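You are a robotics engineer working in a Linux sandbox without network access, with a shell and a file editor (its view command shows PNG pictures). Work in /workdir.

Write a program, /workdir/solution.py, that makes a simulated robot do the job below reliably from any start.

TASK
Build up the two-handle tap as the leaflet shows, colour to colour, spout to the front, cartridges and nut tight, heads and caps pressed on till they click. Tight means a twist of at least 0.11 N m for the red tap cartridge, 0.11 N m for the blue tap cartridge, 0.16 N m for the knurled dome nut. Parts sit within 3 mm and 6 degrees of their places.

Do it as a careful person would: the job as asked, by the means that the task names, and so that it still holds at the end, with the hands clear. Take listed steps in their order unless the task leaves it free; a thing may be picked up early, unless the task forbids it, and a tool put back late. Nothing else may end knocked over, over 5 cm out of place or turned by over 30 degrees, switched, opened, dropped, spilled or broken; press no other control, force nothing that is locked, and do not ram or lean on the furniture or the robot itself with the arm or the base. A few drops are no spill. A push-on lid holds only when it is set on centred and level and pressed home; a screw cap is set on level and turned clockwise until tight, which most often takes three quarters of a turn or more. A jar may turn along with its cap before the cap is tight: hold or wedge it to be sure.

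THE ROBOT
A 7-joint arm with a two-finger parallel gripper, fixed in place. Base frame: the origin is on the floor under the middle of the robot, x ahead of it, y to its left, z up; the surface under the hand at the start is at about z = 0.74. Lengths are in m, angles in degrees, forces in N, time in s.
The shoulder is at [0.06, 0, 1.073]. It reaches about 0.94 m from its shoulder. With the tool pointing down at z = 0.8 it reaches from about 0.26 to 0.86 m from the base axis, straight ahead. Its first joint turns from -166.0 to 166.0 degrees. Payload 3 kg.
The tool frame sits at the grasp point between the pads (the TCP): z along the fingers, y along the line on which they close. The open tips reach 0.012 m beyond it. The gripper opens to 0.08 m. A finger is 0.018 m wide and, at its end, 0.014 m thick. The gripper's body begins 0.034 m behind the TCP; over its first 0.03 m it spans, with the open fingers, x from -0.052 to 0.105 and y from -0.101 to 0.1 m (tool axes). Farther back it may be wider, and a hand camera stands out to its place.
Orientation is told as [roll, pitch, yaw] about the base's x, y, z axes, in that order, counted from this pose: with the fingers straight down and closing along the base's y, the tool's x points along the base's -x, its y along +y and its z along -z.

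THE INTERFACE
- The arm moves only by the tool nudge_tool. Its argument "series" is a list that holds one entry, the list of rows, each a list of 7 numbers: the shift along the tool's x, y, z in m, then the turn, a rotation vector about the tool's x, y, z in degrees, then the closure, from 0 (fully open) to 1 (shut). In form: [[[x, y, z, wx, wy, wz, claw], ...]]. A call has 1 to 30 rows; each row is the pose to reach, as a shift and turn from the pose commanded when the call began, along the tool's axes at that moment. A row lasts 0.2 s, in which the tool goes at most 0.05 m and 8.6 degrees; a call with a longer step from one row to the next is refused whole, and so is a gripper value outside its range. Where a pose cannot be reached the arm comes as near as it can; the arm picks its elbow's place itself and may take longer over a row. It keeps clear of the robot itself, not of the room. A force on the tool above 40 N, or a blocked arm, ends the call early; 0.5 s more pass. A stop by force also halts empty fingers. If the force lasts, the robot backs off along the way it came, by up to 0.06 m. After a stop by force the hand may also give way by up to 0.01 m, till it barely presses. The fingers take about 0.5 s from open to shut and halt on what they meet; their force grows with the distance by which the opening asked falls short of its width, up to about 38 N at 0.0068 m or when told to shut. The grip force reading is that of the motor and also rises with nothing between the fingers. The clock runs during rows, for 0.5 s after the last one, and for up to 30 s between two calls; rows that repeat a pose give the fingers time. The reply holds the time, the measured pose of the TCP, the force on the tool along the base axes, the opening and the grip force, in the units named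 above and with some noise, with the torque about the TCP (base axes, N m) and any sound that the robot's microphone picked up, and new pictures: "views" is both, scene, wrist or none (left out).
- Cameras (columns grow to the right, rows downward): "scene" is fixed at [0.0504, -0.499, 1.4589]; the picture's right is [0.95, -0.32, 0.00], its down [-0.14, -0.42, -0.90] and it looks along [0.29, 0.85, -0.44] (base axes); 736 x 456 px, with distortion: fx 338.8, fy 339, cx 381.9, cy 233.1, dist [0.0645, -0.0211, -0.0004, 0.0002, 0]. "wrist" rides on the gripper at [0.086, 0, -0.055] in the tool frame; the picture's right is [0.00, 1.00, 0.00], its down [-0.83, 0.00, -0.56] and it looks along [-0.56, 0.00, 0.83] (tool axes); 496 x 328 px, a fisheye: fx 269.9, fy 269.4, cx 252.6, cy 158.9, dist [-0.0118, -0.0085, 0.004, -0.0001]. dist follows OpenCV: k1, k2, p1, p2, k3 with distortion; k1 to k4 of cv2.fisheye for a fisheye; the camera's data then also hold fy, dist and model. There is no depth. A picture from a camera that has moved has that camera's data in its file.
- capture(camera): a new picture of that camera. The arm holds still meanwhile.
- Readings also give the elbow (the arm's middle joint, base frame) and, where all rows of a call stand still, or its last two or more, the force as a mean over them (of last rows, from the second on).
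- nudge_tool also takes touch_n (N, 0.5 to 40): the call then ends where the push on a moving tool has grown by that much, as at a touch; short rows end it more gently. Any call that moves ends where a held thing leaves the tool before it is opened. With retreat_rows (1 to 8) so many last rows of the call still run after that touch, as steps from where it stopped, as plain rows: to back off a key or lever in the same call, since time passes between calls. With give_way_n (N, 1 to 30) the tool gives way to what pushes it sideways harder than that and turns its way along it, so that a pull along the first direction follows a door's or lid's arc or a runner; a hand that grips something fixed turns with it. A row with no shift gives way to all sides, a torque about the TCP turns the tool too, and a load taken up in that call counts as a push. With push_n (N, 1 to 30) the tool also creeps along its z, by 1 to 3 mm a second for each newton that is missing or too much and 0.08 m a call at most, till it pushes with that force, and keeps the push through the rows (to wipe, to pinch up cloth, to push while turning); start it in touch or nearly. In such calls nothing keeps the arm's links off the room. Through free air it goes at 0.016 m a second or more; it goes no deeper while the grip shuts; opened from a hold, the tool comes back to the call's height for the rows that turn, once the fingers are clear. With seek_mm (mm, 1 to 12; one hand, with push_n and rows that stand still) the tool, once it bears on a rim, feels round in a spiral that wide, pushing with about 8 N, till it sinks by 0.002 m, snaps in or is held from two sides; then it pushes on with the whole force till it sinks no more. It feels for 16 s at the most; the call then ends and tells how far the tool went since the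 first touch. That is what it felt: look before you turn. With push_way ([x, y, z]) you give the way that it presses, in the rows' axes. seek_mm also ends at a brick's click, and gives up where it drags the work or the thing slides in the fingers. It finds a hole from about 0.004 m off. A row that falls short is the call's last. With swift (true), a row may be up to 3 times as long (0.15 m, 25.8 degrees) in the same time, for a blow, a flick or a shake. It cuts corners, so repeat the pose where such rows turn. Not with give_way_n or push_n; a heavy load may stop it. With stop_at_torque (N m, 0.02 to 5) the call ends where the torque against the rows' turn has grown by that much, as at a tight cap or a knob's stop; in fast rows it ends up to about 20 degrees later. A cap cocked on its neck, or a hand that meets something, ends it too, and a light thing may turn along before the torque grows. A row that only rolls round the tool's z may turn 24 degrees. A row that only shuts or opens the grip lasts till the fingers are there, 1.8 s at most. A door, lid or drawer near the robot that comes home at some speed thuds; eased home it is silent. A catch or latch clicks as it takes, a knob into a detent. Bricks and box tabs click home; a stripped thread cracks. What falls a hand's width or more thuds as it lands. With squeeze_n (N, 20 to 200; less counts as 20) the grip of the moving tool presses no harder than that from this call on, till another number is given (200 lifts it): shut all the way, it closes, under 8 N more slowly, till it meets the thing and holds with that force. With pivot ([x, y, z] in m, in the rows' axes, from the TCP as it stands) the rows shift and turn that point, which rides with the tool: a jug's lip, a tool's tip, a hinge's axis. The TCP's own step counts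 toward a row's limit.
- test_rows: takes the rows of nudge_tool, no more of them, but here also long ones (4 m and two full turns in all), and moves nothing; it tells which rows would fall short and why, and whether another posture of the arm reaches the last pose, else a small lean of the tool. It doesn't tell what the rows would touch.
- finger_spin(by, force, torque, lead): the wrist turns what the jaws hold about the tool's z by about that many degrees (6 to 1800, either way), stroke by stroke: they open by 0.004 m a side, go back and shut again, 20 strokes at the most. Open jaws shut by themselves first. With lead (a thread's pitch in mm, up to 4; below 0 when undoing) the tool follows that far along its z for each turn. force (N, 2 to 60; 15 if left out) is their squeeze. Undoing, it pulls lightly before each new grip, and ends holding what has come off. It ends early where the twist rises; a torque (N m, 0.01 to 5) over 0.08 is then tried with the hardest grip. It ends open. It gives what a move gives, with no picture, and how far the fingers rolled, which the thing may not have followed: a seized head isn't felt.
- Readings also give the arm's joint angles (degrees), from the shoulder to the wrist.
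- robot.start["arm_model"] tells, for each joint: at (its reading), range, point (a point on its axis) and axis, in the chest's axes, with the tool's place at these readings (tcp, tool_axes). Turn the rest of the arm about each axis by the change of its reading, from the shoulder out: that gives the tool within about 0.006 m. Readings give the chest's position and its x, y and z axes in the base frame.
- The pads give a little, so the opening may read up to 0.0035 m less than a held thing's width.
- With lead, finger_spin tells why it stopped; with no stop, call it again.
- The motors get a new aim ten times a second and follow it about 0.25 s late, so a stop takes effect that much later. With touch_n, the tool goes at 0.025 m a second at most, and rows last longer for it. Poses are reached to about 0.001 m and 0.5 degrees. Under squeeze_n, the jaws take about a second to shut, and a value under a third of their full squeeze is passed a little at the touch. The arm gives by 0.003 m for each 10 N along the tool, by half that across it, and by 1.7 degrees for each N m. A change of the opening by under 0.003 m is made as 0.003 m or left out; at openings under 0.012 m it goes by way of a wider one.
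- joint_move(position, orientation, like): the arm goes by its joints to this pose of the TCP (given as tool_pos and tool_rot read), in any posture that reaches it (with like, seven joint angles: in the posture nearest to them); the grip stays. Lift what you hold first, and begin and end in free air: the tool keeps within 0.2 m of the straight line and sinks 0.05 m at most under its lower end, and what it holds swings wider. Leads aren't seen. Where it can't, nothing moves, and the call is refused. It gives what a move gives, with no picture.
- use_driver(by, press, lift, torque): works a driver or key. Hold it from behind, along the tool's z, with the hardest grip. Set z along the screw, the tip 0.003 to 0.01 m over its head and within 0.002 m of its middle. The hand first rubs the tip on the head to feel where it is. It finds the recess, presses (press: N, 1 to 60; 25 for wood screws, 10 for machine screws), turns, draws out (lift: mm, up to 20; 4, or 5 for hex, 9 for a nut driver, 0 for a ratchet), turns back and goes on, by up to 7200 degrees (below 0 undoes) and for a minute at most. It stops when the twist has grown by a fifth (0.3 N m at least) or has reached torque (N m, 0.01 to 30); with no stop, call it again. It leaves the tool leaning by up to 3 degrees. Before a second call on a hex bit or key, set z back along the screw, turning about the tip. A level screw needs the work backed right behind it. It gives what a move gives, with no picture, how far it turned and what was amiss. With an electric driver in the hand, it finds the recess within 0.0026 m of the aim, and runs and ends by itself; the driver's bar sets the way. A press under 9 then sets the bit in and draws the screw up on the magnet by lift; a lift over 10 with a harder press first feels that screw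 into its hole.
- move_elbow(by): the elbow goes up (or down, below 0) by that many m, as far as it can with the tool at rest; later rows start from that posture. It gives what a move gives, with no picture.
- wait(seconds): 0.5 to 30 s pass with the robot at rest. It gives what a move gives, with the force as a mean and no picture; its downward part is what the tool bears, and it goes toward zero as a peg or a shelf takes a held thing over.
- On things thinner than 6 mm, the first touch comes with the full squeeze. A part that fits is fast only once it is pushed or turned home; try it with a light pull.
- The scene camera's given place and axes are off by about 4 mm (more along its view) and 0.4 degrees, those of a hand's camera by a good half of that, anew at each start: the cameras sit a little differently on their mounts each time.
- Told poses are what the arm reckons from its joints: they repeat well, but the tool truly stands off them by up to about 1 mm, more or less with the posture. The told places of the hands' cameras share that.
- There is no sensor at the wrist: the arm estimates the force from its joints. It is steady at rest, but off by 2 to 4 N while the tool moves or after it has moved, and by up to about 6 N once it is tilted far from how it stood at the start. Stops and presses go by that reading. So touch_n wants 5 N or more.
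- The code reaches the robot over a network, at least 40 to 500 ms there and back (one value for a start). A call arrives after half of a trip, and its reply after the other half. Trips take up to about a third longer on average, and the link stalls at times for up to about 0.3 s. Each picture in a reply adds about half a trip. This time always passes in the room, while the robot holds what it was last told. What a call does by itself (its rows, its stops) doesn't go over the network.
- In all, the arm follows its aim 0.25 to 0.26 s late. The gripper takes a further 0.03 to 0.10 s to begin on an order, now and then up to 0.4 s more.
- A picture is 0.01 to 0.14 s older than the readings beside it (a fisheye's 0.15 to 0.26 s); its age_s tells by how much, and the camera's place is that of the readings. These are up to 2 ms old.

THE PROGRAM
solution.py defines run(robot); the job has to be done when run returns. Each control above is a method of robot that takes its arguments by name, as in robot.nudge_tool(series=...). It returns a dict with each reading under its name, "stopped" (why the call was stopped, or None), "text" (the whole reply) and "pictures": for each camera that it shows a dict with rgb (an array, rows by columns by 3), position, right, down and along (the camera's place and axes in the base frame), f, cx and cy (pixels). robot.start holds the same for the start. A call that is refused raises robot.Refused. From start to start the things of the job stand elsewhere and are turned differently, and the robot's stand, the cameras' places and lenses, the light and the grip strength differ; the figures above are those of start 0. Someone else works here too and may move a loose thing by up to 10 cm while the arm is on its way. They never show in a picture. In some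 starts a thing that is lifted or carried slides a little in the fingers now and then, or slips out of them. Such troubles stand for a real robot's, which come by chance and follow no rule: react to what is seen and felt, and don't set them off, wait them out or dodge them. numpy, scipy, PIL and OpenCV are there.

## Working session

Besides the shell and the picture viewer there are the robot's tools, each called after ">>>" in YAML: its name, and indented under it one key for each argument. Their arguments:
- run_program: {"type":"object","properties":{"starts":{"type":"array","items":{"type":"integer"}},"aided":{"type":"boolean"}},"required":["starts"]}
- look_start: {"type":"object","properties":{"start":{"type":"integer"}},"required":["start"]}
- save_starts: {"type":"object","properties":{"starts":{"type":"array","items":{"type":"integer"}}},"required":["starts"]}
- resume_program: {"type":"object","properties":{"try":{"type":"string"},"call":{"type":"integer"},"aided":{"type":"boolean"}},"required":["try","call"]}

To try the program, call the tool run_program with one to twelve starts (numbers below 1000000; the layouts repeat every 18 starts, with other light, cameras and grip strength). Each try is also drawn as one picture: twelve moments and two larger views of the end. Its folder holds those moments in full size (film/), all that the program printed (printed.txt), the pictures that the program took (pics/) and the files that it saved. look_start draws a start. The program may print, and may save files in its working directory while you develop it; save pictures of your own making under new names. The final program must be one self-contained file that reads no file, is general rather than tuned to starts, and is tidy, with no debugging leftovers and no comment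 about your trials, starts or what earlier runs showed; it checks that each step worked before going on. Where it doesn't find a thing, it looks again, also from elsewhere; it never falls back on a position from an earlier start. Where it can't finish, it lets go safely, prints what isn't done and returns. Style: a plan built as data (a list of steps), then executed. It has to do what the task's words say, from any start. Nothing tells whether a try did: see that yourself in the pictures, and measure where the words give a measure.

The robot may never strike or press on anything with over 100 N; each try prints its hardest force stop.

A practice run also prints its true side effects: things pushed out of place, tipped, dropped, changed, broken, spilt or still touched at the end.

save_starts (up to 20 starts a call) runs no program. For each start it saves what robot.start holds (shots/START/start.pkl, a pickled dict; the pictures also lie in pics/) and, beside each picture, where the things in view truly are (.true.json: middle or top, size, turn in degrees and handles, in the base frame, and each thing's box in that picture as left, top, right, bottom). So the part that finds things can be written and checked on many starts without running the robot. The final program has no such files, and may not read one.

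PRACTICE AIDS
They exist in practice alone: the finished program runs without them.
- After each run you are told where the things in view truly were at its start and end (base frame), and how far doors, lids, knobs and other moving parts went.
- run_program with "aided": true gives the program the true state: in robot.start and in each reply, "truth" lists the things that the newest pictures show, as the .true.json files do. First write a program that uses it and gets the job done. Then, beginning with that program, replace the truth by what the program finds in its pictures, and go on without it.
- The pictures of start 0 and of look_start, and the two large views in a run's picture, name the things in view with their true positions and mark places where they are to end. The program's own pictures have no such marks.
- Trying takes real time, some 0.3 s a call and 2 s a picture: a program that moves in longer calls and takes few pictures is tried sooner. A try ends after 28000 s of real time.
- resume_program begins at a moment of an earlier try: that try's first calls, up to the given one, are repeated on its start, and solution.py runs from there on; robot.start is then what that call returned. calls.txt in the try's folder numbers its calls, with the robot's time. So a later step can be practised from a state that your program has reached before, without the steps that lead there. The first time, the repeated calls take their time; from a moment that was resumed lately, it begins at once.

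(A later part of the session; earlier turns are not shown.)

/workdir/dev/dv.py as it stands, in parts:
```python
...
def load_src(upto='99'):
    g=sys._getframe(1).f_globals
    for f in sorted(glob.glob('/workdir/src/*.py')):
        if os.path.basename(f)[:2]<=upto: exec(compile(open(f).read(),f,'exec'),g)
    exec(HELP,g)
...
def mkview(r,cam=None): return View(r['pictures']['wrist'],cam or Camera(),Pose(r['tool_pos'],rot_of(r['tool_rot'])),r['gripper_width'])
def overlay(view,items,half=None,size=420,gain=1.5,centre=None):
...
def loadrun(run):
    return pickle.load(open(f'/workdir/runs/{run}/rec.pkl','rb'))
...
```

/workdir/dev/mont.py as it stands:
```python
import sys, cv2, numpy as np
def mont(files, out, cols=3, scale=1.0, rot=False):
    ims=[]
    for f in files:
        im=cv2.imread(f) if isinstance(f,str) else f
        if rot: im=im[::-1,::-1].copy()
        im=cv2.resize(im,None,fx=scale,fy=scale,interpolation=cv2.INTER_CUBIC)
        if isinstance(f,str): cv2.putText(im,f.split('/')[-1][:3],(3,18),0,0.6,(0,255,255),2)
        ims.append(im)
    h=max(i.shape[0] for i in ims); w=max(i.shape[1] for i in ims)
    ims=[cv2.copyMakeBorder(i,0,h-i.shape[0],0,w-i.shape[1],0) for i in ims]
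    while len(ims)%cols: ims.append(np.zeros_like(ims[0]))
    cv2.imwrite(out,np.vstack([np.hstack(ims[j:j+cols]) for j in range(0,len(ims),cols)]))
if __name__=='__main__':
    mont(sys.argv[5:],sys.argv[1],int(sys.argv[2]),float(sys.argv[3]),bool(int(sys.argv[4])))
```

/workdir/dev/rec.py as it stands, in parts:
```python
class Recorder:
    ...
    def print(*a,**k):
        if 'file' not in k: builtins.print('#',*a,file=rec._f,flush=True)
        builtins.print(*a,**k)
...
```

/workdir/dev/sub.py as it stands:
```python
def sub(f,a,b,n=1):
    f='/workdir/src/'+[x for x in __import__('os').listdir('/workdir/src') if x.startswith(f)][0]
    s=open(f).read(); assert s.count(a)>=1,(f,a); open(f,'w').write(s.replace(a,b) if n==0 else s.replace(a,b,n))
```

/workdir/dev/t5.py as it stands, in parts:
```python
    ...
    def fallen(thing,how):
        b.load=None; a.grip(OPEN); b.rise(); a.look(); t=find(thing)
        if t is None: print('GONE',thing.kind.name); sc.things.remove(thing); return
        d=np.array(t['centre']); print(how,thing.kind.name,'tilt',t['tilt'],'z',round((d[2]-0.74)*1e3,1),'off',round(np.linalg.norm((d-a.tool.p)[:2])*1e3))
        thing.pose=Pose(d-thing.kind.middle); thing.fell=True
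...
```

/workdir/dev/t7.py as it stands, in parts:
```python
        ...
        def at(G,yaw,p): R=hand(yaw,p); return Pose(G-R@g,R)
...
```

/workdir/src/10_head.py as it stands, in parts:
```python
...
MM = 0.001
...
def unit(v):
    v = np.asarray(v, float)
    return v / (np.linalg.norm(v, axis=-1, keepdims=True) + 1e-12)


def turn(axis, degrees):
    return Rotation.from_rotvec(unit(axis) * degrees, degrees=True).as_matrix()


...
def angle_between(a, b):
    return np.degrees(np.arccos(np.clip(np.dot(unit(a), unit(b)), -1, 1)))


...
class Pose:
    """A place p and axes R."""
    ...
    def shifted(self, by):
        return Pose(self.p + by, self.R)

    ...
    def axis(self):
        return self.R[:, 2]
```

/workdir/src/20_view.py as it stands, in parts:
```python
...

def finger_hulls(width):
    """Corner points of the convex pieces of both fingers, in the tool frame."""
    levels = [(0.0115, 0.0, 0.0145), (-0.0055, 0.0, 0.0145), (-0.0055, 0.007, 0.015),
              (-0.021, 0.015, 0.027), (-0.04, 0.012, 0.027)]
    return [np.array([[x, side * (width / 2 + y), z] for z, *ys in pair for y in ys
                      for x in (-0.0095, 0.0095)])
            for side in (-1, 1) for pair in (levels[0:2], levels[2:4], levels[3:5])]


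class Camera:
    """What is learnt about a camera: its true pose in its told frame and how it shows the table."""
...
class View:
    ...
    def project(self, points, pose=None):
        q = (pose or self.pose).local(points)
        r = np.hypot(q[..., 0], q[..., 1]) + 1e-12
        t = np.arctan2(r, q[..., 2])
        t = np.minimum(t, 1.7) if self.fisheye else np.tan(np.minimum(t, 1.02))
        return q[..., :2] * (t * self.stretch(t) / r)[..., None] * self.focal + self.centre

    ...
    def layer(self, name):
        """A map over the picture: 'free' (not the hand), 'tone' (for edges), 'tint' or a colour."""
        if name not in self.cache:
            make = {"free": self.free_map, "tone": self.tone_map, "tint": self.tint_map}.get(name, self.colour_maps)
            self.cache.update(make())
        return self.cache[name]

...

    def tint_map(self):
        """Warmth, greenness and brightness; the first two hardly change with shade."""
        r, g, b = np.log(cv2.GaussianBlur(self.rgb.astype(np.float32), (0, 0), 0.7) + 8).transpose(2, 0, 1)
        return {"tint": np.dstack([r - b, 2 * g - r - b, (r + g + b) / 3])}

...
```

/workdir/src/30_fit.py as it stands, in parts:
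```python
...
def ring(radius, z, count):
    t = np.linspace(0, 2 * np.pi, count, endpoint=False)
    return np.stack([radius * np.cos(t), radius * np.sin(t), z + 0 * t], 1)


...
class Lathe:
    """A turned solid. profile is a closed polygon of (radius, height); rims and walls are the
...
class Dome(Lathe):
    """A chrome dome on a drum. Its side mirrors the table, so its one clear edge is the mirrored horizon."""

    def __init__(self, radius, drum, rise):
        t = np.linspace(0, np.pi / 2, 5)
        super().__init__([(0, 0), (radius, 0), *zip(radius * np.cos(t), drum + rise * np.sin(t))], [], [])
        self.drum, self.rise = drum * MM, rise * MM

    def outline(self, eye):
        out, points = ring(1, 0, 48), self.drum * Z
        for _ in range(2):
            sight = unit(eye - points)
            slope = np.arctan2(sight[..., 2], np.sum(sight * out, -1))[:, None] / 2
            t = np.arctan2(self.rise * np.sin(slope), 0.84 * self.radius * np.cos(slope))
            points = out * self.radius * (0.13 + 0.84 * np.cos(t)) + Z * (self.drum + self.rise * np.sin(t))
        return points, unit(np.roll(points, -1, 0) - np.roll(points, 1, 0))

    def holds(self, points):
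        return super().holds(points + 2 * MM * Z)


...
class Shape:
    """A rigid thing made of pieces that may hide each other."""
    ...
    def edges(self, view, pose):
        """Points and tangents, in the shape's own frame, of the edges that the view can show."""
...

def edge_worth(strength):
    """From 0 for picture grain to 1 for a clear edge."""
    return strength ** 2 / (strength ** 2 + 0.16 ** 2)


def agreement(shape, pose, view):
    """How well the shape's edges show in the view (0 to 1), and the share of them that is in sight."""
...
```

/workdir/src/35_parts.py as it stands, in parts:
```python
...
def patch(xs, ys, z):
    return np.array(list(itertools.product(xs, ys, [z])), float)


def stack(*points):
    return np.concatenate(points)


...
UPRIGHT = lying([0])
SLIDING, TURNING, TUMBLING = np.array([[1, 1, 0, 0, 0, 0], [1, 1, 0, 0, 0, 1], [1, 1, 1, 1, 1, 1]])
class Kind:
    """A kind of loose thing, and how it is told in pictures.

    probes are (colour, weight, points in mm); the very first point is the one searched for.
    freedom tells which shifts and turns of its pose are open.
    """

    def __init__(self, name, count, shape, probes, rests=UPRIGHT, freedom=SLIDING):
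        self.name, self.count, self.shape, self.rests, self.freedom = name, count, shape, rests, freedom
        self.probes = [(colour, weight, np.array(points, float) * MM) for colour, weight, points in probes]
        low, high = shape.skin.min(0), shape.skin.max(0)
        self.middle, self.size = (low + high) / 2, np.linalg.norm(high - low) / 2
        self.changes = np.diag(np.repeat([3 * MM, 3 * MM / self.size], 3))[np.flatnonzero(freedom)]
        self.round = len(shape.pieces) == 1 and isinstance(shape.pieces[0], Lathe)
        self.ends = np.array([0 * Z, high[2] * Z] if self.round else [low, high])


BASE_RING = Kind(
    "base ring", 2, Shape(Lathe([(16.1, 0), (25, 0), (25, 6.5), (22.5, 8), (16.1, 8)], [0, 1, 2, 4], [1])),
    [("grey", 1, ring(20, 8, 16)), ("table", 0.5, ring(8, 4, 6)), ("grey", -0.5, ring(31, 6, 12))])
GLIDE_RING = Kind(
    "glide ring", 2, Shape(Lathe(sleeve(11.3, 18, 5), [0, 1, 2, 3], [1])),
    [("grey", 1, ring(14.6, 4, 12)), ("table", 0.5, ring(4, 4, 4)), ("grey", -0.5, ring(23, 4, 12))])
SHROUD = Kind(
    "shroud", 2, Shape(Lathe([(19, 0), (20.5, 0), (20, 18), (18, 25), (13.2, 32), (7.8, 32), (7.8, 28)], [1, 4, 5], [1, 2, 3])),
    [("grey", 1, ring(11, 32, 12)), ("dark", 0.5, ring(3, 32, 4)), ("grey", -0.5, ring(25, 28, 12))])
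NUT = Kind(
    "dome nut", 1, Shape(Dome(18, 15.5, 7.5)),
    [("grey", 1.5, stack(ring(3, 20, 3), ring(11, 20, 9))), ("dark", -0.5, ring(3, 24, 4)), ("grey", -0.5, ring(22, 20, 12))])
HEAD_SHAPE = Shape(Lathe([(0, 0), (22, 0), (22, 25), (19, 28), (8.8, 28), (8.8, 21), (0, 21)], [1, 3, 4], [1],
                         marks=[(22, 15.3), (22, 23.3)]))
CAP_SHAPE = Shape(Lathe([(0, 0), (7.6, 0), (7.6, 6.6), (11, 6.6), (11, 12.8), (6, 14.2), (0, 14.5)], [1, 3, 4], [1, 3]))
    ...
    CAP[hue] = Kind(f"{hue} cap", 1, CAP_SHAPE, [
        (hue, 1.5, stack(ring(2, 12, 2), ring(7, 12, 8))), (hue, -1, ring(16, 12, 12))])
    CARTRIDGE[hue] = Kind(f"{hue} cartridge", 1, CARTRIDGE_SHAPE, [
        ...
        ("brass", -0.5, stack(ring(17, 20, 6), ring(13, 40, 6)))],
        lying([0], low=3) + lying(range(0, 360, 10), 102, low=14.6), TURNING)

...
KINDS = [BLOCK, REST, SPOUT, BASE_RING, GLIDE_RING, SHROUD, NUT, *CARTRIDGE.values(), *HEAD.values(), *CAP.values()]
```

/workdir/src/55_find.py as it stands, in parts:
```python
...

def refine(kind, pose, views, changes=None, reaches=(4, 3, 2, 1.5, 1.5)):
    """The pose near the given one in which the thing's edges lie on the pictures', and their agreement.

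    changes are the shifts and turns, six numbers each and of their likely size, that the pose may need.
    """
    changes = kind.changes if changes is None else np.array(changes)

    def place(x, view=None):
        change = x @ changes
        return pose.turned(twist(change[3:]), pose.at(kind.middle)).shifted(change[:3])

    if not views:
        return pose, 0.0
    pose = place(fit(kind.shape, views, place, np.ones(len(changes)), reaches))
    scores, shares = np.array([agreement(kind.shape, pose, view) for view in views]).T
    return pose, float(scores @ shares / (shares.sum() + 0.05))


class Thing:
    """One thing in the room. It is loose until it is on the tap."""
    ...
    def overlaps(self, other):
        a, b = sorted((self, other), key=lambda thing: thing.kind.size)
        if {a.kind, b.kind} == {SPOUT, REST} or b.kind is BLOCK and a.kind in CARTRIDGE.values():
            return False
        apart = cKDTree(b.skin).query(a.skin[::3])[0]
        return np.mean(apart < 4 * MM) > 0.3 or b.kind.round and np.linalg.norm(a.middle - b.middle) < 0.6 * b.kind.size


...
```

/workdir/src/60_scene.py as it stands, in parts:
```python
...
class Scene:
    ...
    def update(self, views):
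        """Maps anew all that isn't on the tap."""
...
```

```bash
cd /workdir; head -16 runs/041_start8/printed.txt
```

```text
dome nut [0.411, 0.394, 0.752] 180
[(np.float64(2.1832802873982797), 130, 0.00067155621945858)] 0.0018641715869307518 [np.float64(0.0), np.float64(0.0), np.float64(0.0), np.float64(0.0), np.float64(0.0), np.float64(0.0), np.float64(0.0)]
grip z 29.3 pitch -36.2 | (array([ 9.94,  0.  , 14.17]), 'cz', 12.0, 'tilt', 180) w 0.0355 F [ 0.8 -1.4  0.2] 
swung z 41.7 pitch 49.8 | (array([ 9.88, -0.  , 14.33]), 'cz', 40.0, 'tilt', 94) w 0.0355 F [ 2.3  3.7 -3. ] 
touch z 19.0 pitch 49.9 | (array([10.37,  0.38, 13.87]), 'cz', 18.0, 'tilt', 92) w 0.0355 F [0.6 3.1 2.9] 
pushed z 15.3 pitch 50.0 | (array([12.1 ,  0.46, 11.78]), 'cz', 17.0, 'tilt', 90) w 0.0348 F [ 2.   1.8 12.1] 
back z 15.1 pitch 21.3 | (array([17.36,  0.03,  4.73]), 'cz', 17.0, 'tilt', 90) w 0.0348 F [-0.1 -0.9 15.2] 
back z 13.5 pitch -7.2 | (array([17.27,  0.38, -5.71]), 'cz', 17.0, 'tilt', 91) w 0.0344 F [-2.1  0.2 18.1] 
back z 15.4 pitch -35.7 | (array([ 13.89,   1.05, -11.95]), 'cz', 17.0, 'tilt', 90) w 0.0348 F [-1.4  2.8 18.9] 
swung z 37.3 pitch 50.0 | (array([ 13.42,   1.09, -13.09]), 'cz', 56.0, 'tilt', 5) w 0.0344 F [ 2.3  2.1 -2.5] 
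touch z 15.0 pitch 50.0 | (array([ 14.19,   1.77, -12.64]), 'cz', 34.0, 'tilt', 5) w 0.0344 F [1.2 2.1 0. ] stopped in row 9: th
open z 15.0 pitch 50.0 | (array([-6.15, -2.83, -2.66]), 'cz', 12.0, 'tilt', 0) w 0.0425 F [ 1.2  2.1 -0.2] 
released z 79.8 pitch 50.0 | (array([-55.8 ,  -3.18,  38.97]), 'cz', 12.0, 'tilt', 0) w 0.0425 F [ 2.7  3.8 -2.6] 
blue cap [0.37, 0.485, 0.747] 180
0.798888210399021
blue cap [0.41, 0.486, 0.747] 180
```

```bash
cd /workdir/dev; cat > z8.py <<'E'
from dv import *; load_src()
ims=[]
rec=loadrun('039_start16'); F=pickle.load(open(f'/workdir/runs/039_start16/fallen.pkl','rb')); d=F['state']; cam=Camera(Pose(*d['mount']),d['tint'])
row=[]
for k in range(94,98):
    v=mkview(rec['pics'][k][1],cam); row.append(overlay(v,[],half=70,size=300,centre=v.project(np.array([0.261,-0.469,0.754])),gain=1.3))
ims.append(np.hstack(row))
rec=loadrun('041_start8'); F=pickle.load(open(f'/workdir/runs/039_start8/fallen.pkl','rb')); d=F['state']; cam=Camera(Pose(*d['mount']),d['tint'])
print(len(rec['pics']))
row=[]
for k in (2,3,len(rec['pics'])-5,len(rec['pics'])-1):
    v=mkview(rec['pics'][k][1],cam); row.append(overlay(v,[],half=70,size=300,centre=v.project(v.tool.at([0.005,0,0.01]) if k<len(rec['pics'])-1 else np.array([0.41, 0.489, 0.751])),gain=1.3))
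ims.append(np.hstack(row))
cv2.imwrite('m.png',np.vstack(ims))
E
OMP_NUM_THREADS=1 python z8.py
```

```text
13
```

View /workdir/dev/m.png

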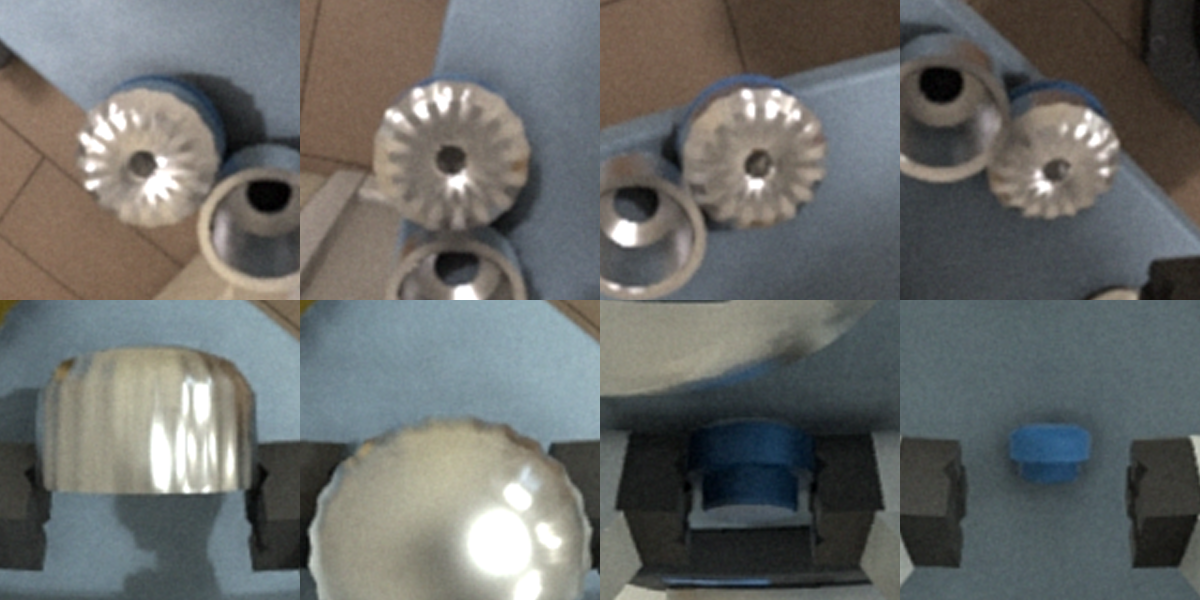

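```bash
cd /workdir; grep -h "proud dome" runs/03[056]*/printed.txt; cd dev; cat > _e.py <<'E'
from sub import sub
sub('30','''    """A chrome dome on a drum. Its side mirrors the table, so its one clear edge is the mirrored horizon."""

    def __init__(self, radius, drum, rise):
        t = np.linspace(0, np.pi / 2, 5)
        super().__init__([(0, 0), (radius, 0), *zip(radius * np.cos(t), drum + rise * np.sin(t))], [], [])
        self.drum, self.rise = drum * MM, rise * MM

    def outline(self, eye):
        out, points = ring(1, 0, 48), self.drum * Z
        for _ in range(2):
            sight = unit(eye - points)
            slope = np.arctan2(sight[..., 2], np.sum(sight * out, -1))[:, None] / 2
            t = np.arctan2(self.rise * np.sin(slope), 0.84 * self.radius * np.cos(slope))
            points = out * self.radius * (0.13 + 0.84 * np.cos(t)) + Z * (self.drum + self.rise * np.sin(t))
        return points, unit(np.roll(points, -1, 0) - np.roll(points, 1, 0))

    def holds(self, points):
        return super().holds(points + 2 * MM * Z)
''','''    """A chrome dome on a drum. It mirrors the table, so from above its one clear edge is the mirrored horizon."""

    DRUM, RISE = 15.5 * MM, 7.5 * MM

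    def outline(self, eye):
        if unit(eye)[2] < 0.3:
            return super().outline(eye)
        out, points = ring(1, 0, 48), self.DRUM * Z
        for _ in range(2):
            sight = unit(eye - points)
            slope = np.arctan2(sight[..., 2], np.sum(sight * out, -1))[:, None] / 2
            t = np.arctan2(self.RISE * np.sin(slope), 0.84 * self.radius * np.cos(slope))
            points = out * self.radius * (0.13 + 0.84 * np.cos(t)) + Z * (self.DRUM + self.RISE * np.sin(t))
        return points, unit(np.roll(points, -1, 0) - np.roll(points, 1, 0))

    def holds(self, points):
        return super().holds(points) & (points[..., 2] < self.DRUM)
''')
sub('35','Shape(Dome(18, 15.5, 7.5)),','Shape(Dome([(6, 0), (18, 0), (18, 17), (15.5, 21), (10, 24), (0, 24), (0, 12), (6, 12)], [0, 1], [1, 2, 3])),')
sub('35','Shape(Lathe([(19, 0), (20.5, 0), (20, 18), (18, 25), (13.2, 32), (7.8, 32), (7.8, 28)], [1, 4, 5], [1, 2, 3])),',
 'Shape(Lathe([(17.5, 0), (20.5, 0), (20, 18), (18, 25), (13.2, 32), (7.8, 32), (7.8, 29), (17, 22)],\n                             [0, 1, 4, 5], [1, 2, 3])),')
sub('35','marks=[(22, 15.3), (22, 23.3)]','marks=[(4, 0), (22, 15.3), (22, 23.3)]')
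sub('35','''    freedom tells which shifts and turns of its pose are open.
    """

    def __init__(self, name, count, shape, probes, rests=UPRIGHT, freedom=SLIDING):
        self.name, self.count, self.shape, self.rests, self.freedom = name, count, shape, rests, freedom
''','''    rests are the ways in which it is laid out, freedom tells which shifts and turns are open in them,
    and tilts are those in which it may lie after a fall.
    """

    def __init__(self, name, count, shape, probes, rests=UPRIGHT, freedom=SLIDING, tilts=(0, 20, 95, 180)):
        self.name, self.count, self.shape = name, count, shape
        self.rests, self.freedom, self.tilts = rests, freedom, tilts
''')
sub('35','''        self.changes = np.diag(np.repeat([3 * MM, 3 * MM / self.size], 3))[np.flatnonzero(freedom)]
''','')
sub('35','''if self.round else [low, high])
''','''if self.round else [low, high])

    def changes(self, pose):
        """The shifts and turns, six numbers each and of their likely size, that the pose may need."""
        at_rest = any(abs(pose.axis[2] - level) < 1e-5 for level in (-1, *(R[2, 2] for R, _, _ in self.rests)))
        return np.diag(np.repeat([3 * MM, 3 * MM / self.size], 3))[np.flatnonzero(self.freedom if at_rest else TUMBLING)]
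''')
sub('35','''ring(23, 4, 12))])''','''ring(23, 4, 12))],
    tilts=(0, 25, 60, 90))''')
sub('35','''ring(31, 6, 12))])''','''ring(31, 6, 12))],
    tilts=(0, 25, 60, 90, 180))''')
sub('35','''(hue, -1, ring(16, 12, 12))])''','''(hue, -1, ring(16, 12, 12))], tilts=(0, 63, 90, 180))''')
sub('35','''102, low=14.6), TURNING)''','''102, low=14.6), TURNING, tilts=(0, 70, 102))''')
sub('55','''def refine(kind, pose, views, changes=None, reaches=(4, 3, 2, 1.5, 1.5)):
    """The pose near the given one in which the thing's edges lie on the pictures', and their agreement.

    changes are the shifts and turns, six numbers each and of their likely size, that the pose may need.
    """
    changes = kind.changes if changes is None else np.array(changes)
''','''def refine(kind, pose, views, reaches=(4, 3, 2, 1.5, 1.5)):
    """The pose near the given one in which the thing's edges lie on the pictures', and their agreement."""
    changes = kind.changes(pose)
''')
sub('20','''        """A map over the picture: 'free' (not the hand), 'tone' (for edges), 'tint' or a colour."""
        if name not in self.cache:
            make = {"free": self.free_map, "tone": self.tone_map, "tint": self.tint_map}.get(name, self.colour_maps)
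            self.cache.update(make())
''','''        """A map over the picture: 'free' (not the hand), 'tone', 'edges', 'tint' or a colour."""
        if name not in self.cache:
            makers = {"free": self.free_map, "tone": self.tone_map, "edges": self.edge_maps, "tint": self.tint_map}
            self.cache.update(makers.get(name, self.colour_maps)())
''')
sub('20','''    def tint_map(self):''','''    def edge_maps(self):
        """How clear an edge runs near each pixel, for normals in steps of an eighth of a half turn."""
        across, down = (cv2.Sobel(self.layer("tone"), -1, k, 1 - k) / 4 for k in (1, 0))
        worths = [edge_worth(np.linalg.norm(across * np.cos(t) + down * np.sin(t), axis=-1)) * self.layer("free")
                  for t in np.arange(8) * np.pi / 8]
        return {"edges": np.stack([cv2.GaussianBlur(w, (0, 0), 1.2) - 0.7 * cv2.GaussianBlur(w, (0, 0), 5) for w in worths])}

    def tint_map(self):''')
sub('30','''def edge_worth(strength):
    """From 0 for picture grain to 1 for a clear edge."""
    return strength ** 2 / (strength ** 2 + 0.16 ** 2)


''','')
sub('20','''def finger_hulls(width):''','''def edge_worth(strength):
    """From 0 for picture grain to 1 for a clear edge."""
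    return strength ** 2 / (strength ** 2 + 0.16 ** 2)


def finger_hulls(width):''')
open('/workdir/src/55_find.py','a').write('''

def slide(kind, pose, views):
    """The pose, shifted level by up to 12 mm, in which the thing's edges show best, and how well."""
    shifts, merits = patch(*[np.arange(-12, 12.1, 1.5)] * 2, 0) * MM, 0
    for view in views:
        points, tangents = kind.shape.edges(view, pose)
        few = slice(None, None, 1 + len(points) // 50)
        points, tangents, maps = pose.at(points[few]), tangents[few] @ pose.R.T, view.layer("edges")
        px, middle = view.project(points), pose.at(kind.middle)
        along = view.project(points + 1e-4 * tangents) - px
        normal = np.rint(np.arctan2(along[:, 1], along[:, 0]) * 8 / np.pi + 4).astype(int) % 8
        px = np.rint(px + (view.project(middle + shifts) - view.project(middle))[:, None]).astype(int)
        px = np.clip(px, 0, np.array(maps.shape[:0:-1]) - 1)
        merits = merits + maps[normal, px[..., 1], px[..., 0]].mean(1)
    return merits.max(), pose.shifted(shifts[merits.argmax()])


def identify(kind, places, views, known):
    """The agreement and the pose of the likeliest thing of a round kind that lies in any way near one of the places."""
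    tries = []
    for place, tilt in itertools.product(places, kind.tilts):
        for yaw in range(0, 360, 360 if tilt % 180 == 0 else 20):
            R = turn(Z, yaw) @ turn(X, tilt)
            origin = place - (R @ kind.middle) * [1, 1, 0] - Z * (kind.shape.skin @ R[2]).min()
            tries.append((tilt, *slide(kind, Pose(origin, R), views)))
    results = [(0.0, None)]
    for tilt in kind.tilts:
        poses = (pose for t, _, pose in sorted(tries, key=lambda t: -t[1])
                 if t == tilt and not any(Thing(kind, pose).overlaps(other) for other in known))
        for pose in itertools.islice(poses, 3):
            pose, fits = refine(kind, pose, views, (4, 3, 3, 2, 2, 1.5, 1.5))
            results.append((fits - 0.04 * (tilt % 180 > 0), pose))
    DEBUG[:] = results
    return max(results, key=lambda result: result[0])
''')
E
python _e.py; cat > f1.py <<'E'
from dv import *; load_src(); DEBUG=[]
ims=[]; K={k.name:k for k in KINDS}
def test(kind,V,c,tap,label):
    c=np.array([*c[:2],tap.p[2]]); t0=time.time()
    places=c+patch([-0.02,0,0.02],[-0.02,0,0.02],0)+[0.004,-0.007,0]
    f,p=identify(kind,places,V,[])
    res=[(round(angle_between(q.axis,Z)),round(g,2)) for g,q in DEBUG[1:]]
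    print(label,kind.name,len(V),'->',round(angle_between(p.axis,Z)),round(f,2),(p.at(kind.middle)-c)*1e3,round(time.time()-t0,1),res[::3])
    ims.append(np.hstack([overlay(v,[(kind.shape,p)],half=48,size=240,centre=v.project(p.at(kind.middle)),gain=1.2) for v in (V*2)[:2]]))
for st in (1,8,16):
    rec=loadrun(f'039_start{st}'); F=pickle.load(open(f'/workdir/runs/039_start{st}/fallen.pkl','rb')); d=F['state']; cam=Camera(Pose(*d['mount']),d['tint']); tap=Pose(*d['tap'])
    for name,k0,k1,t in F['fallen']:
        V=[mkview(rec['pics'][k][1],cam) for k in range(k0,k1)]
        test(K[name],V,t['centre'],tap,f"{st} true {t['tilt']}")
    if st==16: test(K['blue head'],V,[0.261,-0.469],tap,'16 true 180')
ims+=[0*ims[0]]*(-len(ims)%3)
cv2.imwrite('m.png',np.vstack([np.hstack(ims[i:i+3]) for i in range(0,len(ims),3)]))
E
OMP_NUM_THREADS=1 python f1.py
```

```text
  proud dome nut 1.4 [ 0.1 -1.   0.6] 0
  proud dome nut -0.7 [-0.4 -0.2  2.4] 0
  proud dome nut -0.0 [0.1 1.6 1.5] 0
  proud dome nut 0.6 [-1.  -0.2  0.6] 0
  proud dome nut 0.5 [0.3 1.6 2.3] 0
1 true 90 glide ring 4 -> 90 0.63 [-0.49  0.5  17.25] 3.1 [(0, 0.18), (31, 0.22), (63, 0.33), (90, 0.63)]
1 true 102 red cartridge 4 -> 102 0.62 [ 0.2  -0.74 10.57] 2.6 [(0, 0.39), (81, 0.42), (102, 0.62)]
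1 true 22 base ring 3 -> 21 0.73 [-0.19  0.24 12.85] 2.6 [(0, 0.44), (21, 0.73), (59, 0.32), (90, 0.33), (180, 0.42)]
8 true 102 blue cartridge 4 -> 102 0.56 [ 0.14  0.17 10.57] 2.7 [(0, 0.36), (78, 0.37), (102, 0.56)]
8 true 180 dome nut 4 -> 180 0.68 [-0.01 -0.07 12.  ] 1.9 [(0, 0.27), (17, 0.46), (91, 0.22), (180, 0.68)]
8 true 180 blue cap 4 -> 180 0.65 [0.52 0.82 7.25] 2.1 [(0, 0.54), (56, 0.51), (98, 0.41), (180, 0.65)]
8 true 0 red head 4 -> 0 0.53 [-0.19  0.31 14.  ] 3.3 [(0, 0.53), (17, 0.39), (96, 0.23), (180, 0.35)]
16 true 102 blue cartridge 2 -> 102 0.55 [-0.64 -0.2  10.57] 1.4 [(0, 0.32), (64, 0.38), (102, 0.55)]
16 true 180 shroud 4 -> 180 0.54 [-0.25 -0.47 16.  ] 2.6 [(0, 0.3), (22, 0.34), (92, 0.35), (180, 0.54)]
16 true 180 blue head 4 -> 180 0.47 [ 0.18 -0.16 14.  ] 2.6 [(0, 0.37), (15, 0.32), (97, 0.24), (180, 0.47)]
```

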